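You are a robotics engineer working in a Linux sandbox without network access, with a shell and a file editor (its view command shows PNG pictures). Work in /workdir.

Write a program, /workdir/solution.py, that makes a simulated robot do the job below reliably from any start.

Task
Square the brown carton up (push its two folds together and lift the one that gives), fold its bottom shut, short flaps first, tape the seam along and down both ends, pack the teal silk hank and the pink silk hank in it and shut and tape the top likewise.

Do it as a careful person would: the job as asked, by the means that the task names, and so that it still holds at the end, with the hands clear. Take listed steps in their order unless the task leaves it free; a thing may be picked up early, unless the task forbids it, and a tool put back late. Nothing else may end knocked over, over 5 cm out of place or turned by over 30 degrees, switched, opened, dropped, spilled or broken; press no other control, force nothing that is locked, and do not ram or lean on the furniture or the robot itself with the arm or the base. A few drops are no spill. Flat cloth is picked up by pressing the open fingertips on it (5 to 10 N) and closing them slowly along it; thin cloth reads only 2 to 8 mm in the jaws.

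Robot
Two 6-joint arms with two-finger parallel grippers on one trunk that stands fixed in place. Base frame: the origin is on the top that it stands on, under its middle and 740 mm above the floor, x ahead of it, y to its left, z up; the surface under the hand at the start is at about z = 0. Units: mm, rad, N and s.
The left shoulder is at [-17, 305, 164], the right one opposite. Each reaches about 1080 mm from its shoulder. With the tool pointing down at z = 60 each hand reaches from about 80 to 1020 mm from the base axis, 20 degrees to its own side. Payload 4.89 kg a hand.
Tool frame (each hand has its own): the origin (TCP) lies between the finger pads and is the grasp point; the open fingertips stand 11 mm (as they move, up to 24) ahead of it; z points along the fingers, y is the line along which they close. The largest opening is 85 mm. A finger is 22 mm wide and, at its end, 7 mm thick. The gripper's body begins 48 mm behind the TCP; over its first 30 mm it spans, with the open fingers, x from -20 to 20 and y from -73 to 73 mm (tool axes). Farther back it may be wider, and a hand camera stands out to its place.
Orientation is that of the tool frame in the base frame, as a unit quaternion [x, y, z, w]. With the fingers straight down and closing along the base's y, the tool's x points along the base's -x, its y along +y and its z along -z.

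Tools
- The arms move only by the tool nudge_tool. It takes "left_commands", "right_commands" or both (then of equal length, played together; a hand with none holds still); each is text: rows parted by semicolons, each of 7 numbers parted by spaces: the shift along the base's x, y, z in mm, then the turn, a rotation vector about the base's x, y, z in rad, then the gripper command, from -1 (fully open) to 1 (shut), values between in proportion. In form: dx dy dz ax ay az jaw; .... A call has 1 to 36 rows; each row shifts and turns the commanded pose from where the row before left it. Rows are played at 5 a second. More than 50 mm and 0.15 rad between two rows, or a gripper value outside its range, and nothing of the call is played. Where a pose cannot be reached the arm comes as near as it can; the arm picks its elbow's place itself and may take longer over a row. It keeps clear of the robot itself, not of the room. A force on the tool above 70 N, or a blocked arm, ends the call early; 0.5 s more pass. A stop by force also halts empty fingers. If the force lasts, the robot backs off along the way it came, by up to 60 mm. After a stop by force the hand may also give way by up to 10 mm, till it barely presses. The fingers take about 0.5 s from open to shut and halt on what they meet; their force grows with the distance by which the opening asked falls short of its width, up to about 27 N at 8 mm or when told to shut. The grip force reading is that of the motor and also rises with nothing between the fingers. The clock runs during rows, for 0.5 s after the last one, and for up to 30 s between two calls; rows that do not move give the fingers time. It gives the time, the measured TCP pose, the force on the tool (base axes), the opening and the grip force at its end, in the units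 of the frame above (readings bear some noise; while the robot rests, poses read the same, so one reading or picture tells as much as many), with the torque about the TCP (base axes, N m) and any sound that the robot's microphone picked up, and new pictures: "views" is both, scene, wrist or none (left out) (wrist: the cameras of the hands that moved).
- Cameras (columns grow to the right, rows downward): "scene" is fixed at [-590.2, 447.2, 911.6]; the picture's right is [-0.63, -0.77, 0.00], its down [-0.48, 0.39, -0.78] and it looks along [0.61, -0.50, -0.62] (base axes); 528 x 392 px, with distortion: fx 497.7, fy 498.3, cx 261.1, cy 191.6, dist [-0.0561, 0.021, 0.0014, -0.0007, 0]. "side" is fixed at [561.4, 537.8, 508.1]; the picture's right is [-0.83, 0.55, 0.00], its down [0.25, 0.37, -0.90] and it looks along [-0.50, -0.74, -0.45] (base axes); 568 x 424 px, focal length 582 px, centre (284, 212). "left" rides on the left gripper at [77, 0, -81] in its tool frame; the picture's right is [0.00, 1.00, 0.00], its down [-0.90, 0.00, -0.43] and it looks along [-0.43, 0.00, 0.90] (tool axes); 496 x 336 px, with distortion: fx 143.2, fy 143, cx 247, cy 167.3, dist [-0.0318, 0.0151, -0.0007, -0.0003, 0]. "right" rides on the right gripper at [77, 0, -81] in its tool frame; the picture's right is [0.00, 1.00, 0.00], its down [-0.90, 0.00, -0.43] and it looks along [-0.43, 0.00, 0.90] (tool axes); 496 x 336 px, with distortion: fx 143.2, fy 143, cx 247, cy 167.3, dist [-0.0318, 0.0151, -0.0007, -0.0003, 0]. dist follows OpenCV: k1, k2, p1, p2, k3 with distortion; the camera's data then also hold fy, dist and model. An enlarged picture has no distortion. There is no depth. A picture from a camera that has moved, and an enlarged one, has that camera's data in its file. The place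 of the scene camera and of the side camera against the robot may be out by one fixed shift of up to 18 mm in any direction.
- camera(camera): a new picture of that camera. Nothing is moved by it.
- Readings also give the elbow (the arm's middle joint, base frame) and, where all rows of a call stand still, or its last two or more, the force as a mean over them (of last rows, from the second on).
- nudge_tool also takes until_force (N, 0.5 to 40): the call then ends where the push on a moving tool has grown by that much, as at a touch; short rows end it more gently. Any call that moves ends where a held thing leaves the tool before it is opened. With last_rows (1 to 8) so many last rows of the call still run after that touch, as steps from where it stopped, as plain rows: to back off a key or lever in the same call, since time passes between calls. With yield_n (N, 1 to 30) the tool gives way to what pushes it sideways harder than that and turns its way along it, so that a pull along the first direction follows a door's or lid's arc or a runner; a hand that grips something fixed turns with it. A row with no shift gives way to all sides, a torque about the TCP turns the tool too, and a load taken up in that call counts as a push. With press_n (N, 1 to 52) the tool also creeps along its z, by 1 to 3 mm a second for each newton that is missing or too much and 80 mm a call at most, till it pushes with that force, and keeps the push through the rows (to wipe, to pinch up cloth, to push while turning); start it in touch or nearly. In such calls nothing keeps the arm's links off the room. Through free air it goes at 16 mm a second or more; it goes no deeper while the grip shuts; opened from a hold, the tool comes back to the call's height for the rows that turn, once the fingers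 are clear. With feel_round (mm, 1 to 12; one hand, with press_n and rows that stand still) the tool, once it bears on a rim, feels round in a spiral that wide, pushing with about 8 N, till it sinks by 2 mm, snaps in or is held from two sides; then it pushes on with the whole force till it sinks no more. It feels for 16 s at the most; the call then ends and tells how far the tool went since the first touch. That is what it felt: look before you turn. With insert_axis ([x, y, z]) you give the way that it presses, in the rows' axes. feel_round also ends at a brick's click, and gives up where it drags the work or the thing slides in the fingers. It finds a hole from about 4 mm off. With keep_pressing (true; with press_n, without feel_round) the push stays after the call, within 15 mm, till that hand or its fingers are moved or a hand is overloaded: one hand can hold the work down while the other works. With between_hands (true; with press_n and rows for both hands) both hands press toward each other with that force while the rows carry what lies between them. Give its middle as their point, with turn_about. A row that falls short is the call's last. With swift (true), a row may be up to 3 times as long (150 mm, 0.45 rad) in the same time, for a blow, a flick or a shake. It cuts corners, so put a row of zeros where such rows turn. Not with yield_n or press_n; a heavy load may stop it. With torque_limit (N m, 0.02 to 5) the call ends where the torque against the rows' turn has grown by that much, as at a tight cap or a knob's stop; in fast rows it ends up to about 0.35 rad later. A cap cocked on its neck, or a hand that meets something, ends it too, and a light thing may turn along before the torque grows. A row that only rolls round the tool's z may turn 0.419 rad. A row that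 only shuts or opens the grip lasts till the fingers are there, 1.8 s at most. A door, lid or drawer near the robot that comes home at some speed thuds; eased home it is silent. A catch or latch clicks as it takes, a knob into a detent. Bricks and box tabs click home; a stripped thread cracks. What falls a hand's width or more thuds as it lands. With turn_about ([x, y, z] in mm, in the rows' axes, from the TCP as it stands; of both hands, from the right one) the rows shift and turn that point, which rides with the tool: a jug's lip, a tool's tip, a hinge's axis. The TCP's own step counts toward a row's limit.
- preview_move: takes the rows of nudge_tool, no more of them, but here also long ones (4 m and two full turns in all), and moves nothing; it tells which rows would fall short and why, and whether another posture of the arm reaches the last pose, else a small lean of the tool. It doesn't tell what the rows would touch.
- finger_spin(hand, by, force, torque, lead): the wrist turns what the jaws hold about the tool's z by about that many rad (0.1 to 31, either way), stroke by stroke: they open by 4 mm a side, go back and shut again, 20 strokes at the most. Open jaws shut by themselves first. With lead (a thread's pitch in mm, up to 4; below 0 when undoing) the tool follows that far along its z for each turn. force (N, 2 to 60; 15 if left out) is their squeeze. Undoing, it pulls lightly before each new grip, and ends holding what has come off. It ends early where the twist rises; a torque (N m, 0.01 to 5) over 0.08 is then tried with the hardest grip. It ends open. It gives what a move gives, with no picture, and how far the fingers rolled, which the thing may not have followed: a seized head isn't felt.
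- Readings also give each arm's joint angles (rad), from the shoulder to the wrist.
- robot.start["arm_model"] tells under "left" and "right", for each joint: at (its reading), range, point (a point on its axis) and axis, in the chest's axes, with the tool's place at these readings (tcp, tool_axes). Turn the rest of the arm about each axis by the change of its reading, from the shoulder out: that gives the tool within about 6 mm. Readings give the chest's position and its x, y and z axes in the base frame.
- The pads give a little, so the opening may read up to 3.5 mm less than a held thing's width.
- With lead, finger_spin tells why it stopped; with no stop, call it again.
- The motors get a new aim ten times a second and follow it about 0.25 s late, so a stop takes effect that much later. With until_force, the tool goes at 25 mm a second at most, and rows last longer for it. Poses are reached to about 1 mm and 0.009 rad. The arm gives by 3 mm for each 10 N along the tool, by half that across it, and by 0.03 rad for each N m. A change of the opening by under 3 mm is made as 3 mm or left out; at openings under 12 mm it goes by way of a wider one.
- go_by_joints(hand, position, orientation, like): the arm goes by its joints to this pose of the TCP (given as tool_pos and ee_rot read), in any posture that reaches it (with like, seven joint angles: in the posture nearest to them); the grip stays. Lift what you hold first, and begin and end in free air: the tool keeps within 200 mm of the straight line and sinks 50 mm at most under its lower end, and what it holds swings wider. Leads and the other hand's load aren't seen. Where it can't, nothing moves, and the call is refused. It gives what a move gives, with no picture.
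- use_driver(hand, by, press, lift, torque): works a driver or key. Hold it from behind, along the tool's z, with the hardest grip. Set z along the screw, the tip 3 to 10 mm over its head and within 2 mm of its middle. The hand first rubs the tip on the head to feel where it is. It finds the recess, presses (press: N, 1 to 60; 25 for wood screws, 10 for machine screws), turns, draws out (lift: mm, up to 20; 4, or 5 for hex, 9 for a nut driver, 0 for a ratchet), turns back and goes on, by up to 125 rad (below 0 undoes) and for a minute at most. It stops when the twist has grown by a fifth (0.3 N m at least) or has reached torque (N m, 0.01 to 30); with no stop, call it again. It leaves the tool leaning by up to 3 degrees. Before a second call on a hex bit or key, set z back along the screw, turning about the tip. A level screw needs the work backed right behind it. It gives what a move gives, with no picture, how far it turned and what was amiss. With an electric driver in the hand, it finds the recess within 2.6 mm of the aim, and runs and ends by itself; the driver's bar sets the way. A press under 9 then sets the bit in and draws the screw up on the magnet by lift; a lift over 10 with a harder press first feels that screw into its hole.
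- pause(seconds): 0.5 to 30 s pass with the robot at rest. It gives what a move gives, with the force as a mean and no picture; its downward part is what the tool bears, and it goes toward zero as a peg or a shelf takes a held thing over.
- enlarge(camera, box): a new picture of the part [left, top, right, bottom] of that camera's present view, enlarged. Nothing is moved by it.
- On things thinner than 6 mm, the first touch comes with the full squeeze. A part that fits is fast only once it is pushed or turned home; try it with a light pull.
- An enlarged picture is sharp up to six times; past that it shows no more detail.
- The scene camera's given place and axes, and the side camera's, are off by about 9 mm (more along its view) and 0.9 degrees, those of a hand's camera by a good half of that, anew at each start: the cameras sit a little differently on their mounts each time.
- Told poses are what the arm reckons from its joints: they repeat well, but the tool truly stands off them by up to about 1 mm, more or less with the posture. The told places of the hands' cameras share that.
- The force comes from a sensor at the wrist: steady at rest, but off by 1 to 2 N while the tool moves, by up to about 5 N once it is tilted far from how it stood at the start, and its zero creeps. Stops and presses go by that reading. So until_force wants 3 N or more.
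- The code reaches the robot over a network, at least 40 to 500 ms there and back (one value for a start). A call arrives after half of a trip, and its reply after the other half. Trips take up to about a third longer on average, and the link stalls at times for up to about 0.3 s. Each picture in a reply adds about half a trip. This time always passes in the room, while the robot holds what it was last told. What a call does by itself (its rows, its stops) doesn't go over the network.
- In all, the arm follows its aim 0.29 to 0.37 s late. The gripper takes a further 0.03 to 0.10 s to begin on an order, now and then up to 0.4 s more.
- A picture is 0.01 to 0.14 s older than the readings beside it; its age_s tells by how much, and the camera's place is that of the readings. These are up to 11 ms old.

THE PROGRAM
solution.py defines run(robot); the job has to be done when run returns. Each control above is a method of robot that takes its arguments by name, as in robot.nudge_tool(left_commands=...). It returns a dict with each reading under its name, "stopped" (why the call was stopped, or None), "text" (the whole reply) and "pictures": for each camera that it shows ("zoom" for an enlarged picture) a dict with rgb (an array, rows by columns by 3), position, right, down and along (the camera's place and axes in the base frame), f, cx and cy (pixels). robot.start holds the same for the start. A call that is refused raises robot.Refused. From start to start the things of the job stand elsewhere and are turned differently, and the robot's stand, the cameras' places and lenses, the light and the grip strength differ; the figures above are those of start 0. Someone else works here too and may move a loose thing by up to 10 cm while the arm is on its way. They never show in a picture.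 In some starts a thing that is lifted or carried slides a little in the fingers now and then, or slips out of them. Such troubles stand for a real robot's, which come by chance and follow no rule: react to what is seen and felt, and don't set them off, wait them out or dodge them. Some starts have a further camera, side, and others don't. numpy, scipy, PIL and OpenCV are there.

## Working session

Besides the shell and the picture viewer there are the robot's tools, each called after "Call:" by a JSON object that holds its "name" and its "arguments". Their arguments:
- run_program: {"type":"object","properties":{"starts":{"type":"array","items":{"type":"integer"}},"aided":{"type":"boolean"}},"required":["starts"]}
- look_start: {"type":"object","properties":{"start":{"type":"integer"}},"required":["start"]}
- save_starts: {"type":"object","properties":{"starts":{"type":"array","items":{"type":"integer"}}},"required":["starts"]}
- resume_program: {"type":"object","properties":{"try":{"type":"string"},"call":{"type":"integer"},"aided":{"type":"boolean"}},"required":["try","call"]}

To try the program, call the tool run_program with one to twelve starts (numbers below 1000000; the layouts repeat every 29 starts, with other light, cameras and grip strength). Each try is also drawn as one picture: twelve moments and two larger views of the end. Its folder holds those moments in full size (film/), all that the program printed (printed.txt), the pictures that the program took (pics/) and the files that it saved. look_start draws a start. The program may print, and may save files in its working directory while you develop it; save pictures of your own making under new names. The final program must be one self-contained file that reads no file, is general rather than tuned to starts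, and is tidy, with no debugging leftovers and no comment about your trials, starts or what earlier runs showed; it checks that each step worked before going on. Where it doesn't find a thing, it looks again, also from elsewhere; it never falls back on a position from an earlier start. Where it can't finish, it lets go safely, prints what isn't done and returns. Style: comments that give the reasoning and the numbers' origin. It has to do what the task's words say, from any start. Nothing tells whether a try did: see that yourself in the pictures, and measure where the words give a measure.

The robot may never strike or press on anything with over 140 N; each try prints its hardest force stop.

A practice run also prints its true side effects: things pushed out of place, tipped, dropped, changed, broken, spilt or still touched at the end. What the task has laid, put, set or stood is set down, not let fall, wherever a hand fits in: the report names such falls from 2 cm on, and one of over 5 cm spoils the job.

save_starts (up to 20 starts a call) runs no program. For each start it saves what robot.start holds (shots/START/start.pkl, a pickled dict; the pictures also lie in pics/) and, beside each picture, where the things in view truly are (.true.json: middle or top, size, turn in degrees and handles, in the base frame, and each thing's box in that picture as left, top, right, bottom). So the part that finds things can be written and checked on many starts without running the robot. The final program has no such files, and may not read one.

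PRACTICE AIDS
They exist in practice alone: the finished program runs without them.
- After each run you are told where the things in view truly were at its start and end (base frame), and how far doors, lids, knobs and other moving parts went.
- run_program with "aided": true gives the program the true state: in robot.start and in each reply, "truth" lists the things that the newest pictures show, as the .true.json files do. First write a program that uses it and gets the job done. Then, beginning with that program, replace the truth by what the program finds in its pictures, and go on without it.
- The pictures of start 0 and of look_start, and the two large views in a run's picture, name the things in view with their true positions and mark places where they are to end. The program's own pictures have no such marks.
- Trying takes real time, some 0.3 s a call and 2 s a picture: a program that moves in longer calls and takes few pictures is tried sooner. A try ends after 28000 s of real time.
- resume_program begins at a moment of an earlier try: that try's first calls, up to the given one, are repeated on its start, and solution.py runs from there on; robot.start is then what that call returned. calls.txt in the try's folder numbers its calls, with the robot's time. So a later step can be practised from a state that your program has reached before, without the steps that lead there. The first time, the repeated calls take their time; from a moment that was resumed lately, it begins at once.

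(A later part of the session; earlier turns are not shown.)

```bash
cd /workdir/src; cat dev.py dev2.py; ls ../runs/084_start1031 | grep -v '^v' | tr '\n' ' '; cat ../runs/084_start1031/printed.txt | cut -c1-220 | tail -70
```

```text
# ================= DEV ONLY =================
import json as _json, pickle as _pickle, traceback as _tb, sys as _sys
from PIL import Image as _Image
np.set_printoptions(suppress=True, precision=1, linewidth=200)
DRY=False; STATE=None; STOP=99; LOG=[]
def log(*a): LOG.append(' '.join(map(str,a)))
import builtins as _b
def say(*a): log(*a); print(*a)
def print(*a): (log if str(a[0]).strip().startswith(('vivid','wall','taped')) else _b.print)(*a)
def caller():
    return '/'.join('%s:%d'%(f.name,f.lineno) for f in _tb.extract_stack() if f.name in vars(Job) and f.name!='complete')[-40:]
class Spy:
    def __init__(s,r):
        s._r=r; s.start=dict(r.start); s.Refused=r.Refused; s.n=0; s.T={}; s.read={}; s.calls=0; s.tag=''; s.fresh={}; s.note(r.start)
        s.start['pictures']={h:{'rgb':np.zeros((336,496,3)),'f':143} for h in HANDS}|(s.start.get('pictures') or {})
    def note(s,o):
        if o.get('truth'): s.fresh={t['name']:t for t in o['truth']}; s.T.update(s.fresh)
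        if 'left_tool_pos' in o: s.read={k:v for k,v in o.items() if k.startswith(('left_','right_')) or k=='t'}
    def __getattr__(s,name):
        f=getattr(s._r,name)
        def g(**k):
            o=f(**k); s.note(o); s.calls+=1
            if name in('camera','enlarge') and not DRY:
                p=list(o['pictures'].values())[0]; nm='v%03d_%s_%s'%(s.calls,k['camera'][0],s.tag)
                _Image.fromarray(p['rgb']).save(nm+'.png',compress_level=1)
                _json.dump({a:b for a,b in p.items() if a!='rgb'}|{'truth':o.get('truth'),'read':s.read,'hand':k['camera'],'call':s.calls},open(nm+'.json','w'),default=lambda o:o.tolist())
            if name=='nudge_tool':
                ex=[l[:110] for l in o['text'].split('\n') if not l.startswith(('t:','left_','right_','chest','stopped','hardest','stops so','left joints','right joints'))]
                stop=(o['stopped'] or '')[11:75].replace('the held thing left the tool; the command','LEFT')
                log('#%d %.1f'%(s.calls,o['t']),caller(),*['%s%s w%.0f'%(h[0],np.array(o[h+'_wrist_force']),o[h+'_gripper_width']) for h in HANDS if h+'_commands' in k],stop,*ex)
                ex=[l for l in ex if re.sub('heard: |rip|snap|, ','',l)]
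                if ex or stop and 'as was asked' not in o['stopped'] and 'LEFT' not in stop: print('    >>#%d'%s.calls,caller(),stop,ex)
            return o
        return g
def flaps(T=None):
    return ' '.join('%s=%d'%(''.join(w[0] for w in n[13:].split()).replace('f','F',n.startswith('brown carton front')),round(t['now'])) for n,t in sorted((T or SPY.T).items()) if 'now' in t and abs(t['now'])>1.5 and abs(t['now']-90)>1.5 and n[13:] not in('back wall','right wall'))
def snap(name,centre,radius,cam='scene'):
    if DRY: return
    SPY.tag='scene'; c=SPY.camera(camera=cam)['pictures'][cam]; d=np.asarray(centre,float)-c['position']; z=d@c['along']
    u=c['cx']+c['f']*(d@c['right'])/z; v=c['cy']+c['f']*(d@c['down'])/z; r=c['f']*radius/z; H,W=c['rgb'].shape[:2]
    SPY.tag=name; SPY.enlarge(camera=cam,box=[int(b) for b in(max(0,u-r*1.3),max(0,v-r),min(W,u+r*1.3),min(H,v+r))])
_play=Arms.play
_NAMES='foot sh up el fo w0 w1 w2 cam k f k f'.split()
def leafgap(r):
    if 'leaflet' not in JOB[0].things: return 99
    p=JOB[0].at('leaflet')
    e,t=p.axes; up=sin(31.5)*t+cos(31.5)*Z; P,rad=rod_points(r); q=abs((P-(p.c-94*t+155*up))@np.column_stack([up,e,np.cross(up,e)]))-vec(155,210,4)
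    return (np.linalg.norm(np.maximum(q,0),axis=1)-rad).min()
JOB=[None]
def _checked(s,**k):
    rows=s.rows
    worst={}; cur=dict(s.told)
    for i,row in enumerate(rows):
        cur.update(row)
        if i%2 and i<len(rows)-1: continue
        Rd={}
        for h in HANDS:
            q=inverse(h,cur[h])
            if q is None: worst[h+'ik']=(-1,cur[h].p); continue
            r=Rd[h]=arm_rods(h,q,cur[h].w)
            if h not in row: continue
            for key,v in(('wall',(742-r[:,[0,3]].max(1)-r[:,6]).min()-5),('ward',(725-r[:,[1,4]].max(1)-r[:,6]).min()),('self',min(rod_gap(r[5:],r[:3]),rod_gap(r[7:],r[4:5]))),('post',rod_gap(r[2:],FIXTURES)),('leaf',99 if 'slide_leaflet' in str(_tb.extract_stack()) else leafgap(r)),('sing',np.degrees(q[4])),('table',(r[1:9][:,[2,5]].min(1)-r[1:9,6]).min())):
                if v<10 and v<worst.get(h+key,(99,))[0]: worst[h+key]=(round(v),cur[h].p.round())
        if len(Rd)==2:
            g=rod_gap(Rd['left'][2:],Rd['right'][2:])
            if g<10 and g<worst.get('arms',(99,))[0]:
                worst['arms']=(round(g),min((rod_gap(Rd['left'][a:a+1],Rd['right'][b:b+1]),_NAMES[a],_NAMES[b]) for a in range(2,13) for b in range(2,13))[1:],i)
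    if worst: print('    !!',[f.name for f in _tb.extract_stack()[-5:-2]],worst)
    return _play(s,**k)
_run=run
def main(robot): _run(robot)
def run(robot):
    global SPY,DRY
    DRY=type(robot).__name__=='Fake'
    if DRY: Arms.play=_checked
    SPY=Spy(robot)
    try: main(SPY); say('END %d %.0fs'%(SPY.calls,SPY.read['t']),flaps())
    except Exception as e: say('EXC',repr(e)[:200],[(f.name,f.lineno) for f in _tb.extract_tb(e.__traceback__)][3:],[f.line[:130] for f in _tb.extract_tb(e.__traceback__) if f.name not in('move','play','travel','rows','_checked')][-1])
    finally:
        if not DRY: _pickle.dump((SPY.read,SPY.T),open('last.pkl','wb')); _pickle.dump(FINDS,open('finds.pkl','wb'))
        open('log.txt','w').write('\n'.join(LOG)+'\n')
        print((' '*150+'\n')*22)
def yaw_of(v): return float(np.degrees(np.arctan2(v[1], v[0])))
NAMES={'leaflet':'carton leaflet','gun':'red tape gun','teal hank':'teal silk hank','pink hank':'pink silk hank','carton':'brown carton inside'}
MODELS={k:v for k,v in list(globals().items()) if isinstance(v,Model)}|{n+(' %d'%i if i else ''):m for n,ms in HANKS.items() for i,m in enumerate(ms)}|{n+'.'+f:getattr(e,f) for n,e in(('BOTTOM',BOTTOM),('TOP',TOP)) for f in End._fields[1:]}
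def mname(m): return next(k for k,v in MODELS.items() if v.parts is m.parts and v.colour is m.colour and v.spread==m.spread)
def true_place(T,name,shape,old=None):
    t=T.get(NAMES[name])
    if shape=='ON_END':
        if not all('brown carton '+k in T for k in('back top flap','front top flap')): return None
        a,b=[vec(*T['brown carton '+k]['pivot']) for k in('back top flap','front top flap')]; yaw=yaw_of(a-b)-90
        return Place(level(a+b)/2-33*heading(yaw)[0],yaw)
    if t is None: return None
    c=level(t.get('centre',t.get('top'))); yaw=t['yaw']; e,n=heading(yaw)
    if name=='gun': c=c+36.8*e+9.2*n
    if name=='carton':
        a=[T[k]['now'] if 'back' not in k else 180-T[k]['now'] for k in('brown carton left wall','brown carton right wall','brown carton back wall') if k in T]
        a=a[0] if a else 90
        if shape in('FLAT','TUBE'): c=c+39.5*n
        if shape!='FLAT': c=c+75*cos(a)*e
    if old is not None and name!='gun': yaw=old.yaw+wrap(yaw-old.yaw,180)
    return Place(c,yaw)
def true_gun(t):
    d=vec(*t['handles'][0])-t['centre']
    def res(n):
        A=gun_axes(*n); return np.r_[A@vec(-93.5,-17,0)-d,np.degrees(np.arccos(np.clip(A[2,2],-1,1)))-t['tilt'],0.5*wrap(yaw_of(A[:,0])-t['yaw']),min(0,6+t['centre'][2]+((np.vstack([NOSE,PLATE,*GUN_PARTS])+vec(36.8,9.2,0))@A[2]).min())]
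    n=min((least_squares(res,vec(t['yaw'],p,r)) for r in(-150,-90,-20,20,90,150) for p in(-30,30)),key=lambda f:f.cost).x
    c=t['centre']+gun_axes(*n)@vec(36.8,9.2,0); return vec(c[0],c[1],n[0],c[2],n[1],wrap(n[2]))
def dump(j):
    return _pickle.dumps({k:v for k,v in vars(j).items() if k not in('robot','arms','things','home','missed_at')}|{'things':{n:(tuple(t.place),mname(t.model),t.own) for n,t in j.things.items()},'home':{n:tuple(p) for n,p in getattr(j,'home',{}).items()}})
def restore(j,b):
    d=_pickle.loads(b); vars(j).update(d); j.things={n:Thing(Place(*p),MODELS[m],np.r_[o,0,0][:3] if 'hank' in n else o) for n,(p,m,o) in d['things'].items()}; j.home={n:Place(*p) for n,p in d['home'].items()}
_locate=locate; FITS=[]
def locate(*a):
    f=_locate(*a); FITS.append((f,a[1])); return f
def verdict(name,T):
    f,m=max(FITS,key=lambda e:e[0].merit); p=Place(level(f.numbers),f.numbers[2]); tp=true_place(T,name,mname(m),p)
    err=np.r_[(p.c-tp.c)[:2],wrap(p.yaw-tp.yaw)] if tp else np.zeros(3)
    if mname(m)=='FALLEN_GUN' and tp:
        err=f.numbers-true_gun(T[NAMES[name]]); err[[2,4,5]]=wrap(err[[2,4,5]])
    return '%s %s err%s s%.2f/%.2f d%.1f %s'%(mname(m),f.numbers.round().astype(int).tolist(),err.round(1).tolist() if tp else '?',f.share,f.snug,f.doubt,flaps(T) if name=='carton' else ''),f,err
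#HOOKS
FINDS=[]; _find=Job.find
def _f(s,name,views,models,anywhere=True):
    if DRY:
        t=s.things[name]
        return t if s.board else t._replace(place=true_place(SPY.T,name,'FLAT') or Place(vec(200,-570,0),0))
    FITS.clear(); FINDS.append((name,[v.call for v in views],[(mname(m),m.own) for m in models],anywhere,dump(s))); r=_find(s,name,views,models,anywhere)
    T={}; [T.update(v.truth) for v in views]; text,f,err=verdict(name,T)
    (say if r is None or anywhere and (abs(err).max()>4 or f.share<.7) else log)('  %s#%d'%('look' if anywhere else 'near',SPY.calls),'' if r else 'NONE',text)
    return r
Job.find=_f
_view=Job.view
def _v(s,*a):
    f=_sys._getframe(1); SPY.tag=f.f_locals.get('name',f.f_code.co_name).split()[0]; v=_view(s,*a); v.call=SPY.calls; v.truth=SPY.fresh; return v
Job.view=_v
_cm=camera_mounts
camera_mounts=lambda v:_cm(v) if not DRY else {h:np.zeros(6) for h in HANDS}
_gg=grip_on_gun
def grip_on_gun(v):
    if DRY: return GUN_GRIP
    g=_gg(v); (say if abs(g-GUN_GRIP).max()>3 else log)('  grip#%d'%SPY.calls,g); return g
_ts=taped_share
taped_share=lambda *a:1 if DRY else _ts(*a)
_complete=Job.complete; STEP=[0]
def _c(s,step,*a):
    JOB[0]=s; n=STEP[0]; STEP[0]+=1
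    if STATE and n<STATE[0] or n>=STOP: return
    if STATE and n==STATE[0]: SPY.calls=STATE[1]; restore(s,STATE[2])
    def wrapped(*a):
        if not DRY: open('state_%d.txt'%SPY.calls,'w').write(repr((n,SPY.calls,dump(s))))
        try: return step(*a)
        except Trouble as t: say('  TROUBLE#%d'%SPY.calls,repr(t)[:120],[(f.name,f.lineno) for f in _tb.extract_tb(t.__traceback__) if f.name in vars(Job)]); raise
    say('%d:%s#%d'%(n,step.__name__,SPY.calls)); _complete(s,wrapped,*a)
Job.complete=_c
calls.txt film film.png finds.pkl last.pkl log.txt pics printed.txt solution.py state_1.txt state_108.txt state_111.txt state_118.txt state_128.txt state_131.txt state_144.txt state_170.txt state_177.txt state_186.txt state_19.txt state_198.txt state_208.txt state_211.txt state_229.txt state_248.txt state_257.txt state_268.txt state_280.txt state_291.txt state_303.txt state_315.txt state_32.txt state_326.txt state_338.txt state_349.txt state_361.txt state_37.txt state_372.txt state_384.txt state_395.txt state_406.txt state_419.txt state_430.txt state_445.txt state_458.txt state_50.txt state_65.txt state_82.txt state_96.txt 0:survey#1
1:slide_leaflet#19
2:open_carton#37
3:fold_flaps#111
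4:seal#131
  grip#160 [-199.2   32.7    0.1   44.1]
  grip#164 [-199.    32.1   -0.    44.1]
5:turn_over#177
6:pack#211
7:fold_flaps#257
  TROUBLE#289 Trouble('a short flap is in the way of the long ones') [('fold_flaps', 1535), ('fold_long_flaps', 1563)]
    >>#312 87/fold_flaps:1533/fold_short_flaps:1549 row 3 (right hand): the force on the tool passed its limit at 71 []
  TROUBLE#312 Trouble('the robot stopped: stopped in row 3 (right hand): the force on the tool passed its limit at 71 N (the readings  [('fold_flaps', 1533), ('fold_short_flaps', 1549)]
  TROUBLE#324 Trouble('a short flap is in the way of the long ones') [('fold_flaps', 1535), ('fold_long_flaps', 1563)]
  TROUBLE#370 Trouble('a short flap is in the way of the long ones') [('fold_flaps', 1535), ('fold_long_flaps', 1563)]
    >>#393 87/fold_flaps:1533/fold_short_flaps:1549 row 3 (right hand): the force on the tool passed its limit at 70 []
  TROUBLE#393 Trouble('the robot stopped: stopped in row 3 (right hand): the force on the tool passed its limit at 70 N (the readings  [('fold_flaps', 1533), ('fold_short_flaps', 1549)]
  TROUBLE#428 Trouble('a short flap is in the way of the long ones') [('fold_flaps', 1535), ('fold_long_flaps', 1563)]
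Could not fold the top shut: a short flap is in the way of the long ones. Not done: fold the top shut, tape the top
8:drag_gun#430
Not done: put the leaflet back, as the unfinished carton is in its way.
END 463 1043s Ftf=-5 ltf=73 rtf=104
                                                                                                                                                      
                                                                                                                                                      
                                                                                                                                                      
                                                                                                                                                      
                                                                                                                                                      
                                                                                                                                                      
                                                                                                                                                      
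                                                                                                                                                      
                                                                                                                                                      
                                                                                                                                                      
                                                                                                                                                      
                                                                                                                                                      
                                                                                                                                                      
                                                                                                                                                      
                                                                                                                                                      
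                                                                                                                                                      
                                                                                                                                                      
                                                                                                                                                      
                                                                                                                                                      
                                                                                                                                                      
                                                                                                                                                      
                                                                                                                                                      
```

```bash
cd /workdir/src; grep -n '' ../runs/084_start1031/log.txt | sed -n '/6:pack/,/#292/p' | cut -d: -f2- | cut -c1-200; ls ../runs/084_start1031/v2[2-9]*.png | xargs -n1 basename | tr '\n' ' '
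```

```text
6:pack#211
#212 490.6 attempt:1887/pack:1730 l[-0.1 -0.4  0.4] w85 r[ 0.1 -0.6 -0.1] w85 
#214 494.2 attempt:1887/pack:1730 l[ 0.  -0.8  0.9] w85 r[ 0.1 -0.3  0.1] w85 
  look#215  teal hank [249, 130, -75, 29, 1, 3] err[0.6, 0.6, 0.0] s0.81/0.61 d0.5 
#216 497.9 attempt:1887/pack:1730 l[ 0.2 -0.8  0.3] w85 r[ 0.2 -0.4  0.1] w85 
#218 500.8 attempt:1887/pack:1730 l[-0.3  0.   0.4] w85 r[ 0.4 -0.2  0.1] w85 
  look#219  pink hank [166, 107, -75, 29, 1, 3] err[0.9, 0.7, -0.1] s0.84/0.59 d0.5 
#220 510.0 attempt:1887/pack:1735/lay_hank:1756 l[-0.1 -0.9  0.8] w73 r[ 0.4 -0.8  0. ] w85 
#221 511.2 attempt:1887/pack:1735/lay_hank:1756 l[ 0.  -0.8  0.5] w73 r[ 0.1 -0.6  0. ] w85 
#222 513.3 attempt:1887/pack:1735/lay_hank:1756 l[-0.6 -0.4  0.9] w73 r[ 0.  -0.5 -0.2] w85 
  near#223  teal hank [249, 129, -75, 31, 2, 3] err[0.8, 0.5, -0.1] s0.75/0.53 d0.7 
#224 517.9 attempt:1887/pack:1735/lay_hank:1758 l[0.1 0.  0.6] w73 
#225 519.6 attempt:1887/pack:1735/lay_hank:1758 l[-0.4 -0.2  3.4] w48 
#226 523.5 attempt:1887/pack:1735/lay_hank:1762 l[0.2 0.1 0.5] w48 
#227 527.8 attempt:1887/pack:1735/lay_hank:1763 l[-1.8  0.2  6.6] w48 
#228 529.3 attempt:1887/pack:1735/lay_hank:1766 l[-0.2  0.4  1.3] w55 
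#229 532.4 attempt:1887/pack:1735/lay_hank:1767 l[-0.2 -0.7  0.4] w55 
#230 535.4 attempt:1887/pack:1726 l[ 0.3 -1.  -0.4] w85 r[ 1.9 -1.6  0.2] w85 
  look#232  TOP.open [461, 16, 0, 91, -32, -37, 0, 0] err[1.0, 0.6, -0.2] s0.99/0.97 d0.3 btf=-32 Ftf=-35
#233 538.2 attempt:1887/pack:1730 l[-0.7 -0.1  0. ] w85 r[ 1.2 -1.6  0.6] w85 
  look#235  teal hank [489, 16, -90, 32, -2, 3] err[-0.0, 1.5, -0.0] s0.80/0.67 d0.6 
#236 542.7 attempt:1887/pack:1730 l[ 0.1 -1.1  0.2] w85 r[ 0.5 -0.3 -0.3] w85 
#238 545.7 attempt:1887/pack:1730 l[-0.9 -0.1  1.1] w85 r[ 0.2 -0.2  0.2] w85 
  look#239  pink hank [166, 107, -75, 28, 1, 3] err[0.8, 0.7, -0.3] s0.83/0.57 d0.5 
#240 549.4 attempt:1887/pack:1735/lay_hank:1756 l[ 0.2 -0.4  0.3] w72 r[ 1.  -0.7 -0.2] w85 
#241 551.6 attempt:1887/pack:1735/lay_hank:1756 l[ 0.3 -0.2  1.1] w72 r[ 0.2 -0.7 -0.8] w85 
  near#242  pink hank [166, 106, -75, 31, 2, 2] err[0.9, 0.3, 0.0] s0.84/0.53 d0.7 
#243 556.2 attempt:1887/pack:1735/lay_hank:1758 l[-0.5 -0.2  1.3] w72 
#244 558.1 attempt:1887/pack:1735/lay_hank:1758 l[-0.8  0.4  3.7] w48 
#245 562.2 attempt:1887/pack:1735/lay_hank:1762 l[ 0.  -0.6  0. ] w48 
#246 566.5 attempt:1887/pack:1735/lay_hank:1763 l[-1.1  0.6  4.3] w48 
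#247 568.0 attempt:1887/pack:1735/lay_hank:1766 l[0.7 0.  1.2] w55 
#248 571.1 attempt:1887/pack:1735/lay_hank:1767 l[-0.2 -0.3  0.1] w55 
#249 574.2 attempt:1887/pack:1726 l[-0.5 -1.2  0.2] w85 r[ 1.8 -1.2  0.3] w85 
  look#251  TOP.open [463, 15, 0, 91, -33, -36, 0, 0] err[0.5, 1.0, -0.3] s0.98/0.97 d0.3 btf=-32 Ftf=-35
#252 577.0 attempt:1887/pack:1730 l[-0.7 -0.3  0.1] w85 r[ 1.4 -0.9  0.6] w85 
  look#254  teal hank [502, 15, -89, 33, -3, 3] err[0.2, 1.3, 0.7] s0.79/0.58 d0.6 
#255 580.6 attempt:1887/pack:1730 l[0.4 0.6 0.4] w85 r[ 1.3 -0.7  0.7] w85 
  look#257  pink hank [433, 17, -90, 32, -4, 2] err[0.2, 1.1, -0.2] s0.82/0.60 d0.6 
7:fold_flaps#257
#258 584.0 attempt:1887/fold_flaps:1527 l[-0.5 -0.2  0.4] w85 r[ 1.3 -0.9  0.4] w85 
  look#260  TOP.open [463, 15, 0, 91, -33, -37, 0, 0] err[0.5, 1.3, -0.1] s0.98/0.97 d0.3 btf=-32 Ftf=-35
#261 593.6 87/fold_flaps:1533/fold_short_flaps:1545 l[ 0.2 -1.   0.4] w30 r[ 0.1 -0.7 -0.4] w30 
#262 595.0 87/fold_flaps:1533/fold_short_flaps:1545 l[ 0.  -1.   0.3] w30 r[ 0.3 -0.6 -0.1] w30 
  near#264  TOP.open [463, 14, 0, 91, -29, -31, -1, -1] err[0.3, -0.4, -0.1] s0.98/0.83 d0.5 btf=-32 Ftf=-35
#265 604.8 87/fold_flaps:1533/fold_short_flaps:1549 l[ 8.  -0.6  4.6] w30 r[-24.1  -1.8  47.6] w33 
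#266 606.3 87/fold_flaps:1533/fold_short_flaps:1549 l[12.8 -0.9  8.1] w30 r[-35.2  -4.6  52.8] w33 
#267 607.9 87/fold_flaps:1533/fold_short_flaps:1550 l[ 0.7 -1.1  0.2] w30 r[-0.9  0.8  0.4] w30 row 5 (right hand): LEFTed 
#268 610.3 87/fold_flaps:1533/fold_short_flaps:1550 l[ 0.3 -0.9 -0.1] w30 r[-0.2  0.2 -0.5] w30 
#269 615.1 attempt:1887/fold_flaps:1527 l[-0.7 -0.9 -0.1] w85 r[ 2.2 -1.1  0.8] w85 
  look#271  TOP.short_in [477, 15, -1, 90, -33, -36, 86, 86] err[-0.3, 0.3, 0.1] s0.99/0.91 d0.4 btf=-32 Ftf=-35 ltf=70 rtf=98
#272 623.9 :1887/fold_flaps:1528/centre_carton:1514 l[-0.5  1.   0.9] w70 r[ 1.5 -0.7  0.3] w70 
#273 625.5 :1887/fold_flaps:1528/centre_carton:1514 l[0.1 0.4 0.7] w70 r[ 1.9 -0.5  0.5] w70 
  near#275  TOP.short_in [478, 16, -1, 88, -35, -37, 86, 86] err[1.4, 1.4, 0.1] s1.00/0.88 d0.6 btf=-32 Ftf=-35 ltf=70 rtf=98
#276 628.4 :1887/fold_flaps:1528/centre_carton:1515 l[-0.2  1.4  0.6] w70 r[ 1.8 -0.9  0.3] w70 
#277 630.7 :1887/fold_flaps:1528/centre_carton:1516 l[ 0.7 14.  -0.6] w71 r[  0.6 -14.    0. ] w71 
#278 634.9 :1887/fold_flaps:1528/centre_carton:1518 l[-0.4 12.9 -0.7] w71 r[  1.2 -12.7   0.1] w71 
#279 636.6 :1887/fold_flaps:1528/centre_carton:1519 l[-0.4  0.6  0.5] w70 r[ 1.2 -0.4  0.4] w70 
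#280 638.9 :1887/fold_flaps:1528/centre_carton:1520 l[-0.2  0.6 -0.4] w70 r[ 1.2 -0.9  0.1] w70 
#281 642.5 attempt:1887/fold_flaps:1527 l[ 0.  -0.3 -0.2] w85 r[ 1.6 -0.9  0.3] w83 
  look#283  TOP.short_in [459, 6, 0, 91, -28, -29, 86, 86] err[-0.8, 0.7, -0.0] s0.98/0.94 d0.4 btf=-28 Ftf=-27 ltf=70 rtf=98
#284 648.9 887/fold_flaps:1535/fold_long_flaps:1559 l[-0.3 -0.8  0.7] w30 r[ 0.9 -0.8  0.1] w30 
#285 650.3 887/fold_flaps:1535/fold_long_flaps:1559 l[-0.8 -0.2  0.4] w30 r[ 1.4 -0.6 -0.1] w30 
  near#287  TOP.short_in [460, 6, 0, 90, -28, -27, 86, 86] err[0.3, 0.7, -0.5] s0.94/0.66 d0.6 btf=-28 Ftf=-27 ltf=70 rtf=98
#288 653.7 887/fold_flaps:1535/fold_long_flaps:1560 l[-0.4  3.5 -1. ] w30 r[ 1.1 -3.7 -0.9] w30 
#289 655.7 887/fold_flaps:1535/fold_long_flaps:1561 l[-0.8  4.4 -0.7] w30 r[ 1.3 -4.7 -1.3] w30 row 6 (left hand): the force on the tool changed by as much as w
  TROUBLE#289 Trouble('a short flap is in the way of the long ones') [('fold_flaps', 1535), ('fold_long_flaps', 1563)]
#290 657.2 attempt:1887/back_off:1867 l[-0.9  0.6 -0.3] w30 
#291 658.7 attempt:1887/back_off:1867 r[ 0.7 -0.9  0.1] w30 
#292 661.9 attempt:1887/fold_flaps:1527 l[ 0.3 -0.4 -0.4] w85 r[ 1.8 -0.7  0. ] w85 
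v223_l_teal.png v231_l_carton.png v232_r_carton.png v234_l_teal.png v235_r_teal.png v237_l_pink.png v239_l_pink.png v242_l_pink.png v250_l_carton.png v251_r_carton.png v253_l_teal.png v254_r_teal.png v256_l_pink.png v257_r_pink.png v259_l_carton.png v260_r_carton.png v263_l_carton.png v264_r_carton.png v270_l_carton.png v271_r_carton.png v274_l_carton.png v275_r_carton.png v282_l_carton.png v283_r_carton.png v286_l_carton.png v287_r_carton.png v293_l_carton.png v294_r_carton.png v297_l_carton.png v298_r_carton.png 
```

```bash
cd /workdir/src; sed -n 1,260p p3_see.py
```

```text
# ----------------------------------------------------------------------------------------------
# Finding things: a model of convex parts is moved until its outline lies on the thing's outline
# ----------------------------------------------------------------------------------------------

def ramp(value, low, high):
    return np.clip((value - low) / (high - low), 0, 1)


Hues = namedtuple("Hues", "red yellow glare")


def colour_gains(views):
    """The gains that take one camera's colour cast out. The bare table makes up over half of what
    lies within its edges, is greener than the rest, and has 0.82 as much red and blue as green."""
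    rgb = np.vstack([view.rgb[on_table(view.at_height(view.pixels, 0)) & ~view.hidden & (view.rgb.max(2) < 220)]
                     for view in views]) + 1.0
    shares = rgb / rgb[:, 1:2]
    return vec(0.82, 1, 0.82) / np.median(shares[shares[:, 0] <= np.median(shares[:, 0])], axis=0)


def hues(view):
    """Red over green and green over blue, as shares, so that shade does not change them; and where
    red is clipped, which happens between 225 and 255, as the exposure has it."""
    rgb = cv2.GaussianBlur(view.rgb.astype(np.float32), (0, 0), 0.7)
    white = max(np.percentile(rgb[..., :2].max(2), 97), 225)
    r, g, b = np.moveaxis(rgb * np.float32(view.gains), 2, 0)
    return Hues((r - g) / (r + g + 10), (g - b) / (g + b + 10), ramp(rgb[..., 0] / white, 0.88, 0.95))


# Each of these gives 1 for a thing's colour and 0 for others. Red over green is about -0.09 for
# the table, 0.03 for paper, 0.11 for card, 0.4 for the gun's red and the pink hank and -0.6 for
# the teal one; green over blue is 0.09 for the table, 0.2 for card and 0.4 for the tape.
# What is clipped has no hue, but the table is too dark for that unless the sun shines on it.
def card_colour(hue):
    return np.maximum(ramp(hue.red, -0.04, 0.06), 0.75 * hue.glare)


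def paper_colour(hue):
    return np.maximum(ramp(hue.red, -0.06, 0.01), 0.75 * hue.glare)


def gun_colour(hue):
    vivid = np.maximum(ramp(hue.red, 0.2, 0.3), ramp(hue.yellow, 0.3, 0.4))
    lit = ramp(hue.red, -0.02, 0.1) * (0.45 + 0.55 * vivid)  # with a sheen on it, tape is as pale as card
    dazzled = hue.glare * ramp(hue.red + hue.yellow, 0.05, 0.12) * (0.8 + 0.2 * ramp(hue.red, 0.15, 0.2))
    return np.maximum(lit, dazzled) * ramp(hue.yellow, -0.15, -0.05)


def handle_colour(hue):
    return ramp(hue.red - hue.yellow, 0.05, 0.18) * ramp(hue.yellow, -0.06, 0)


# A quarter of a hank is its white band, so other colours count less against it.
def teal_colour(hue):
    return 0.25 + 0.75 * ramp(-hue.red, 0.2, 0.4) * ramp(-hue.yellow, -0.15, -0.08)


def pink_colour(hue):
    return 0.25 + 0.75 * ramp(hue.red + 0.15 * hue.glare, 0.1, 0.3) * ramp(-hue.yellow, -0.04, 0.1)


def outlines(view, parts):
    """For each convex part, its corners in the picture and the order of those on its outline."""
    corners = [view.project(part) for part in parts]
    return [(c, cv2.convexHull(c.astype(np.float32), returnPoints=False)[:, 0]) for c in corners]


def silhouette(view, parts, shrink=1):
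    mask = np.zeros((view.size[1] // shrink, view.size[0] // shrink), np.uint8)
    for corners, order in outlines(view, parts):
        points = np.clip((corners[order] + 0.5) / shrink - 0.5, -1e4, 1e4)
        cv2.fillConvexPoly(mask, np.round(points * 8).astype(np.int32), 1, shift=3)
    return mask


def hidden_by(view, rods):
    """The pixels that the arms cover."""
    mask = np.zeros(view.size[::-1], np.uint8)
    ring = np.array([heading(yaw)[0] for yaw in range(0, 360, 30)])
    for point, radius in zip(*rod_points(rods, 9)):
        offset = point - view.eye
        if offset @ view.axes[:, 2] > 0 and norm(offset) > 1.3 * radius + 5:
            radius = (radius + 3) / np.sqrt(1 - ((radius + 3) / norm(offset)) ** 2)
            disc = view.project(point + radius * ring @ frame(offset, view.axes[:, 0] + 0.01).T)
            cv2.fillConvexPoly(mask, cv2.convexHull(np.clip(disc, -1e4, 1e4).astype(np.int32)), 1)
    # The camera's own gripper is too near for that. Its links and palm lie within 78 of the
    # tool's axis and over 24 behind the TCP, in a plane 20 toward the camera.
    eye, rays = (view.eye - view.pose.p) @ view.pose.R, view.rays(view.pixels) @ view.pose.R
    crossing = eye + rays * (20 - eye[0]) / np.minimum(rays[..., :1], -1e-3)
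    return (mask > 0) | (crossing[..., 2] < -24) & (abs(crossing[..., 1]) < 78)


def behind(carton, points, eye):
    """Which points the standing carton's walls hide from the eye."""
    rise = np.maximum(top_of(carton) - points[:, 2:], 0) / (eye[2] - points[:, 2:])
    rays = points + np.linspace(0, 1, 20)[:, None, None] * np.minimum(rise, 1) * (eye - points)
    inside = (abs((rays - carton.place.c) @ np.transpose(carton.place.axes)) < (HALF_LENGTH, HALF_WIDTH)).all(2)
    return inside.any(0) & ~inside.all(0)


def on_table(points):
    return ((points[..., :2] > TABLE_MIN + 8) & (points[..., :2] < TABLE_MAX - 8)).all(-1)


class Sight:
    """What one view says about one thing: 1 where it shows the thing's colour, -1 where it shows
    another, and 0 where it cannot tell because an arm is in the way or the background looks alike."""

    def __init__(self, view, colour, lookalikes=(), carton=None):
        self.view, self.carton = view, carton
        ground = view.at_height(view.pixels, 0)
        backed = on_table(ground)
        if colour not in (card_colour, paper_colour):  # vivid things stand out from the wall, too
            backed |= ground[..., 0] > TABLE_MAX[0] - 9
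        self.known = backed & ~view.hidden & (silhouette(view, lookalikes) == 0)
        self.score = ((2 * colour(hues(view)) - 1) * self.known).astype(np.float32)
        width, height = view.size[0] // 2, view.size[1] // 2
        self.coarse = cv2.resize(self.score[:2 * height, :2 * width], (width, height), interpolation=cv2.INTER_AREA)

    def edges(self, parts, reach):
        """Points on the model's outline, as (corner, next corner, share between them), their outward
        normals, and how many pixels out the thing's edge lies (nan if there is none in reach)."""
        spots, normals, first, everything = [], [], 0, []
        for corners, order in outlines(self.view, parts):
            for i, j in zip(order, np.roll(order, -1)):
                span = corners[j] - corners[i]
                count = min(int(norm(span) / 5 + 0.7), 150)
                spots += [(first + i, first + j, (k + 0.5) / count) for k in range(count)]
                normals += [vec(span[1], -span[0]) / (norm(span) + 1e-9)] * count
            first += len(corners)
            everything.append(corners)
        spots, normals = np.reshape(spots, (-1, 3)), np.reshape(normals, (-1, 2))
        points = on_outline(np.vstack(everything), spots)
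        keep = ((sample(silhouette(self.view, parts), points + 2.5 * normals) < 0.3)
                & (sample(self.known, points + 3 * normals) > 0.9) & (sample(self.known, points - 3 * normals) > 0.9))
        if self.carton:
            keep &= ~behind(self.carton, on_outline(np.vstack(parts), spots), self.view.eye)
        spots, normals, points = spots[keep], normals[keep], points[keep]
        steps = np.arange(-reach, reach + 0.1, 0.25)
        rise = 0
        for gap in (0.7, 2.0):
            inner, outer = (sample(self.score, points[:, None] + (steps + side)[:, None] * normals[:, None])
                            for side in (-gap, gap))
            rise = rise + (inner - outer) * (outer != 0) * (inner != 0)
        best = np.argmax(rise - 0.5 * abs(steps) / reach, axis=1)
        return spots, normals, np.where(rise[np.arange(len(best)), best] > 1.0, steps[best], np.nan)

    def vote(self, points):
        return sample(self.score, self.view.project(points))


def on_outline(corners, spots):
    i, j, share = spots[:, 0].astype(int), spots[:, 1].astype(int), spots[:, 2:]
    return corners[i] * (1 - share) + corners[j] * share


def sample(image, pixels):
    return map_coordinates(image, [pixels[..., 1], pixels[..., 0]], float, order=1)


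def coverage(sights, parts):
    return sum(float((silhouette(sight.view, parts, 2) * sight.coarse).sum()) for sight in sights)


def settle(sights, model, numbers, steps, yaws):
    """Shifts the model, and turns it within yaws, by ever smaller steps while it covers more of the colour."""
    best = coverage(sights, model(numbers))
    for step in steps:
        moved = True
        while moved:
            moved = False
            for change in np.vstack([np.eye(3), -np.eye(3)]) * step * vec(1, 1, 0.5):
                trial = np.r_[numbers[:3] + change, numbers[3:]]
                score = coverage(sights, model(trial))
                if score > best and on_table(trial) and yaws[0] < trial[2] < yaws[1]:
                    best, numbers, moved = score, trial, True
    return best, numbers


Fit = namedtuple("Fit", "numbers share snug doubt merit")


def fit_outline(sights, model, numbers, spread):
    """Gauss-Newton on the outline. numbers are x, y, yaw and then the model's own, which are known
    beforehand within spread. Tells what share of the outline lies within 6 mm of an edge and what
    share snugly on one, the doubt left in the place (mm, a degree counting as two), and a merit by
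    which rival fits are compared: first whether it is believable at all, and then what it covers."""
    before, trust = numbers, np.r_[1e-5, 1e-5, 1e-5, 4 / np.square(spread)]
    for reach in (16, 10, 7, 5, 4, 3, 3):
        parts = model(numbers)
        shapes = [np.vstack(parts)] + [np.vstack(model(numbers + 0.1 * change)) for change in np.eye(len(numbers))]
        normal, pull = np.diag(trust), trust * (before - numbers)
        for sight in sights:
            spots, normals, offset = sight.edges(parts, reach)
            seen = np.isfinite(offset)
            out = np.array([(on_outline(sight.view.project(shape), spots) * normals).sum(1) for shape in shapes])
            slope = (out[1:] - out[0])[:, seen] / 0.1
            weighted = slope / (1 + (offset[seen] * 4 / reach) ** 2)
            normal, pull = normal + weighted @ slope.T, pull + weighted @ offset[seen]
        numbers = numbers + np.linalg.solve(normal, pull)
    parts = model(numbers)
    scales = [sight.view.focal[0] / norm(parts[0].mean(0) - sight.view.eye) for sight in sights]  # pixels a mm
    offsets = np.concatenate([sight.edges(parts, max(3, 6 * scale))[2] for sight, scale in zip(sights, scales)])
    share, snug = (count.sum() / max(len(offsets), 12) for count in (np.isfinite(offsets), abs(offsets) < 2))
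    doubt = norm(np.sqrt(np.diag(np.linalg.inv(normal))[:3]) * vec(1, 1, 2))
    believable = share > 0.55 and doubt < 5 and on_table(numbers)
    return Fit(numbers, share, snug, doubt, (believable, coverage(sights, parts) * (1 + snug)))


def over_table(heights):
    """A grid of points over the whole table."""
    xs, ys = (np.arange(low, high, 8.0) for low, high in zip(TABLE_MIN, TABLE_MAX))
    return np.stack(np.meshgrid(xs, ys, heights), axis=-1)


def likely_spots(sights, height, size):
    """The three spots of the table over which the views agree best on seeing the colour."""
    points = over_table([height])[:, :, 0]
    votes = np.array([sight.vote(points) for sight in sights])
    votes = cv2.GaussianBlur(np.maximum(votes.sum(0), 0) / np.maximum((votes != 0).sum(0), 1), (0, 0), size / 24)
    spots = []
    for _ in range(3):
        spots.append(points.reshape(-1, 3)[votes.argmax()])
        votes[np.linalg.norm(points - spots[-1], axis=2) < size] = -1
    return spots


# ---- The things' models, about their own middle on the table

HALF_LENGTH, HALF_WIDTH, BOARD, FLAP = 114, 79, 4, 76  # the carton, from outside
BALANCE = 60  # how far its centre of mass lies from its shut bottom, by the areas of walls and flaps


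def block(x, y, z):
    return np.array([(a, b, c) for a in x for b in y for c in z], float)


def prism(corners, low, high):
    return np.array([(x, y, z) for x, y in corners for z in (low, high)], float)


def drum(radius, low, high):
    return prism([radius * heading(yaw)[0][:2] for yaw in range(0, 360, 15)], low, high)


def leaflet_parts():
    """A sheet on a card of 428 x 306 that leans back by 30 degrees."""
    return [block((-214, 214), (0, 3), (0, 306)) @ turn(X, -30.3).T + vec(0, -98.5, 1)]


def hank_parts(height, pitch, flatness):
    """130 long and oval: 54 by 42 where it lies flat, and the other way round on its edge."""
    corners = np.array([(s * x, (24 + flatness) * k * cos(a), (24 - flatness) * k * sin(a))
                        for s in (-1, 1) for x, k in ((42, 1), (56, 0.8), (65, 0.4)) for a in range(0, 360, 30)])
    return [corners @ about(1, np.radians(pitch)).T + height * Z]


def gun_axes(yaw, pitch=0, roll=0):
```

```bash
cd /workdir/src; sed -n 260,486p p3_see.py
```

```text
def gun_axes(yaw, pitch=0, roll=0):
    """x points toward the nose, and z out of the roll's hub."""
    return about(2, np.radians(yaw)) @ about(1, np.radians(pitch)) @ about(0, np.radians(roll))


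# From the roll's middle. The steel plate mirrors whatever is round it, so it is no part of the outline.
HANDLE = vec(-123.5, -26, 0)
GUN_PARTS = [drum(53.8, -23, 25),
             HANDLE + np.vstack([block((-65.5, 65.5), (-y, y), (-z, z)) for y, z in ((11, 11), (5, 17))])]
HUBS = [drum(36, 25, 25), drum(36, -23, -23)]
PLATE = prism(((-75, 16), (32, 16), (110, -55), (103, -66), (-75, -42)), -29, -27)
NOSE = prism(((48, 25), (93, -66), (104, -72), (116, -59)), -23, 25)  # the tape on its way to the roller


def gun_parts(height=29, pitch=0, roll=0):
    """The roll of tape and the handle, about the roll's middle."""
    return [part @ gun_axes(0, pitch, roll).T + height * Z for part in GUN_PARTS]


def flat_parts():
    """The flat carton, about the middle of the wall that lies underneath."""
    return [np.vstack([block((-108, 261), (-121, 121), (1, 9)), block((40,), (-121, 121), (12,))])]


def tube_parts(angle):
    """The opened carton on its side, with the end walls at this angle."""
    corners = block((-HALF_LENGTH, HALF_LENGTH), (-121.5, 121.5), (-HALF_WIDTH, HALF_WIDTH))
    return [corners @ np.array([X, Y, (cos(angle), 0, sin(angle))]) + HALF_WIDTH * sin(angle) * Z]


def box_parts(top, angle=90, long_left=90, long_right=90, short_near=90, short_far=90):
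    """The standing carton with the flaps at its upper end folded in by these angles."""
    parts = [block((-HALF_LENGTH, HALF_LENGTH), (-HALF_WIDTH, HALF_WIDTH), (0, top - 3))]
    for inward, hinge, half, fold in ((-Y, vec(0, 77, top - 2), 108, long_left),
                                      (Y, vec(0, -77, top - 2), 108, long_right),
                                      (X, vec(-112, 0, top - 6), 73, short_near),
                                      (-X, vec(112, 0, top - 6), 73, short_far)):
        axes = np.array([sin(fold) * inward + cos(fold) * Z, inward[[1, 0, 2]], sin(fold) * Z - cos(fold) * inward])
        parts.append(hinge + block((0, FLAP), (-half, half), (-2, 2)) @ axes)
    return [part @ np.array([X, (cos(angle), sin(angle), 0), Z]) for part in parts]


def on_end_parts():
    """The carton standing on an end wall, about its centre of mass, with its open flaps toward +x."""
    return [block((-BALANCE, 169 - BALANCE), (-HALF_WIDTH, HALF_WIDTH), (0, 2 * HALF_LENGTH))]


# own: the model's own numbers and spread: how well they are known; period: the turn that leaves its outline the same.
Model = namedtuple("Model", "parts colour own spread period", defaults=((), (), 180))
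Thing = namedtuple("Thing", "place model own")


def placed(model):
    """The model's parts as a function of x, y, yaw and its own numbers."""
    return lambda numbers: [part @ about(2, np.radians(numbers[2])).T + level(numbers)
                            for part in model.parts(*numbers[3:])]


def parts_of(thing):
    return placed(thing.model)(np.r_[thing.place.c[:2], thing.place.yaw, thing.own])


def hollow(carton):
    """The open carton's flaps and four walls as convex parts."""
    box, *flaps = parts_of(carton)
    ends = box.reshape(2, 2, 2, 3)
    return flaps + [np.vstack([*wall, *(wall + 0.02 * (opposite - wall))])
                    for pair in (ends, ends.swapaxes(0, 1)) for wall, opposite in (pair, pair[::-1])]


def top_of(thing):
    return np.vstack(parts_of(thing))[:, 2].max()


def locate(sights, model, guess, anywhere=True):
    """The best fit of the model: at the guess if it fits there, else near it, else anywhere."""
    shape, numbers = placed(model), np.r_[guess.c[:2], guess.yaw, model.own]
    if model is FALLEN_GUN:
        return fit_outline(sights, shape, fallen_gun(sights), model.spread)
    # Turned end for end, the flat carton has the same outline but its folds elsewhere.
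    fits, yaws = [], guess.yaw + vec(-0.5, 0.5) * model.period
    for steps in ((), (40, 20, 10, 5)):
        fits.append(fit_outline(sights, shape, settle(sights, shape, numbers, steps, yaws)[1], model.spread))
        if not anywhere or fits[-1].snug > 0.85 and fits[-1].doubt < 3:
            return fits[-1]
    corners = np.vstack(model.parts(*model.own))
    spots = likely_spots(sights, corners[:, 2].mean(), np.ptp(corners[:, 1]))
    starts = [np.r_[spot[:2], yaw, model.own] for spot in spots for yaw in np.arange(yaws[0] + 10, yaws[1], 20)]
    for steps, kept in (((32,), 5), ((16, 8, 4), 2)):
        settled = sorted((settle(sights, shape, start, steps, yaws) for start in starts), key=lambda entry: -entry[0])
        starts = [numbers for _, numbers in settled[:kept]]
    fits += [fit_outline(sights, shape, numbers, model.spread) for numbers in starts]
    return max(fits, key=lambda fit: fit.merit)


def fallen_gun(sights):
    """A fallen gun may lie any way up, and its outline alone does not tell its two sides apart.
    So lines that are red in most views are tried as its handle, with the roll all round either
    end, and the gun is painted into the views and moved until the colours agree best."""
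    reds = [Sight(sight.view, handle_colour) for sight in sights]
    layers = [(sight.view, red.coarse, np.minimum(sight.coarse, -red.coarse), np.minimum(-sight.coarse, 0))
              for sight, red in zip(sights, reds)]
    walls = faces_of(parts_of(sights[0].carton))[0]

    def likeness(middle, axes):
        parts = roll, handle, hub, back_hub, plate, nose = [middle + (part - HANDLE) @ axes.T
                                                            for part in (*GUN_PARTS, *HUBS, PLATE, NOSE)]
        corners = np.vstack(parts)  # none of them can lie under the table, behind the wall or in the carton
        total = 100 * min(0, 6 + min(corners[:, 2].min(), TABLE_MAX[0] - corners[:, 0].max(),
                                     (corners @ walls[:, :3].T + walls[:, 3]).max(1).min()))
        for view, red, orange, steel in layers:
            coats = [(handle, red), (nose, np.maximum(orange, -0.3)), (roll, orange)]
            if (view.eye - middle) @ axes[:, 2] > 0:
                coats = [(plate, steel), *coats, (hub, red)]
            else:
                coats += [(back_hub, red), (plate, steel)]
            painted = np.zeros_like(red)
            for part, colour in coats:
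                cv2.copyTo(colour, silhouette(view, [part], 2), painted)
            total += painted.sum() * (900 / view.focal[0]) ** 2 / len(layers)  # about mm^2
        return total

    def refined(pose):
        best = likeness(*pose)
        for step in (20, 10, 5, 2.5):
            moved = True
            while moved:
                moved = False
                for axis, pivot in product((X, Y, Z, -X, -Y, -Z), (None, 0 * X, -HANDLE)):
                    middle, axes = pose
                    turned = axes if pivot is None else axes @ turn(axis, step if axis[0] else step / 2)
                    trial = middle + (step * axis if pivot is None else (axes - turned) @ pivot), turned
                    score = likeness(*trial)
                    if score > best:
                        best, pose, moved = score, trial, True
        return best, pose

    def votes(points):
        return sum(np.maximum(red.vote(points), 0) for red in reds)

    points = over_table(np.arange(12, 300, 12.0)).reshape(-1, 3)
    points = points[np.argsort(-votes(points))[:500]]
    poses, yaws = [], range(0, 360, 8)
    for pitch in range(0, 81, 10):
        lines = np.array([np.outer(range(-48, 49, 12), gun_axes(yaw, pitch)[:, 0]) for yaw in yaws])
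        spot, way = divmod(votes(points[:, None, None] + lines).sum(2).argmax(), len(yaws))
        poses += [(points[spot], gun_axes(yaws[way], pitch + end, roll))
                  for end in (0, 180) for roll in range(0, 360, 30)]
    poses.sort(key=lambda pose: -likeness(*pose))
    middle, axes = max(map(refined, poses[:8]), key=lambda entry: entry[0])[1]
    x, y, height = middle - axes @ HANDLE
    yaw, pitch, roll = Rotation.from_matrix(axes).as_euler("ZYX", degrees=True)
    return vec(x, y, yaw, height, pitch, roll)


def standing(top, long, short):
    return Model(lambda *own: box_parts(top, *own), card_colour, (90, long, long, short, short), (3, 8, 8, 8, 8))


LEAFLET = Model(leaflet_parts, paper_colour)
GUN = Model(gun_parts, gun_colour, period=360)
FALLEN_GUN = GUN._replace(own=(29, 0, 0), spread=(5, 3, 5))
# A hank lies flat; once it has fallen it may also lie on the other one, lean on a wall or hang in the flaps.
HANKS = {name: [Model(hank_parts, colour, (height, pitch, 1), (10, 5, 2))
                for height, pitch in ((27, 0), (70, 0), (55, 35), (55, -35), (150, 0))]
         for name, colour in (("teal hank", teal_colour), ("pink hank", pink_colour))}
FLAT = Model(flat_parts, card_colour)
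TUBE = Model(tube_parts, card_colour, (81,), (6,))
ON_END = Model(on_end_parts, card_colour)

# One end of the standing carton: its height once shut, and its shapes on the way there. A crease
# keeps about 0.6 of what it was bent beyond 13 degrees, which gives the angles that flaps rest at.
End = namedtuple("End", "top open short_in long_in shut")
BOTTOM, TOP = [End(top, *(standing(top, *folds) for folds in ((splay, 0), (splay, 88), (46, 88), (90, 90))))
               for top, splay in ((169, 0), (95, -33))]
UPRIGHT = standing(TOP.top, 0, 0)


# ---- The gun in the hand

# The gun's own axes: x toward the nose, z along the roller (up, as it lies), from the roller's middle.
ROLL = vec(-104.2, 59.2, 0)
RING = ROLL + 26 * Z + 36.5 * np.array([heading(yaw)[0] for yaw in range(0, 360, 4)])  # the roll's black core
GUN_GRIP = vec(-200, 33.3, 2, 38)  # the TCP on the handle, and the fingers' lean toward the nose


def dark_lines(view):
    red = cv2.GaussianBlur(np.log(view.rgb[..., 0] + np.float32(8)), (0, 0), 0.6)
    return np.minimum(cv2.morphologyEx(red, cv2.MORPH_BLACKHAT, np.ones((7, 7), np.uint8)), 0.8)


def grip_on_gun(view):
    """Where the fingers hold the gun now, as in GUN_GRIP. Between the flat pads it can slide two
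    ways and pivot; all three show in the ellipse that the roll's black core makes in the picture."""
    lines = dark_lines(view)

    def lightness(grip, image):
        ring = view.pose.p + (RING - grip[:3]) @ leaning(X, grip[3], X) @ view.pose.R.T
        return -sample(image, view.project(ring)).mean()

    blurred = [cv2.GaussianBlur(lines, (0, 0), size) for size in (3, 1.5, 0.7)]
    starts = [GUN_GRIP + (along, 0, up, pivot) for along in range(-24, 25, 8) for up in range(-16, 17, 8)
              for pivot in range(-24, 25, 4)]
    fits, bounds = [], GUN_GRIP[:, None] + np.outer((35, 8, 25, 30), (-1, 1))
    for grip in sorted(starts, key=lambda grip: lightness(grip, blurred[0]))[:3]:
        for image in blurred:
            fit = minimize(lightness, grip, image, "Nelder-Mead", tol=0.02, bounds=bounds,
                           options={"initial_simplex": grip + np.vstack([np.zeros(4), 2 * np.eye(4)])})
            grip = fit.x
        fits.append(fit)
    best = min(fits, key=lambda fit: fit.fun)
    if best.fun > -0.15:
        raise Trouble("the gun sits badly in the fingers")
    return best.x


# ---- Laid tape

def taped_share(view, start, stop, across):
    """What share of a line on the carton has tape on it and 10 mm to either side. Tape is more
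    vivid than the card beside it, in the light as in the shade."""
    line = np.linspace(start, stop, 16)[:, None]
    vivid = cv2.GaussianBlur(sum(hues(view)[:2]), (0, 0), 1.5)
    left, right, beside = (np.median(sample(vivid, view.project(line + np.outer(offsets, across))), axis=1)
                           for offsets in (range(4, 15), range(-14, -3), (*range(-60, -44), *range(45, 61))))
    print('     vivid', (np.minimum(left, right) - beside).round(2).tolist()[::3])
    return np.mean(np.minimum(left, right) - beside > 0.05)
```

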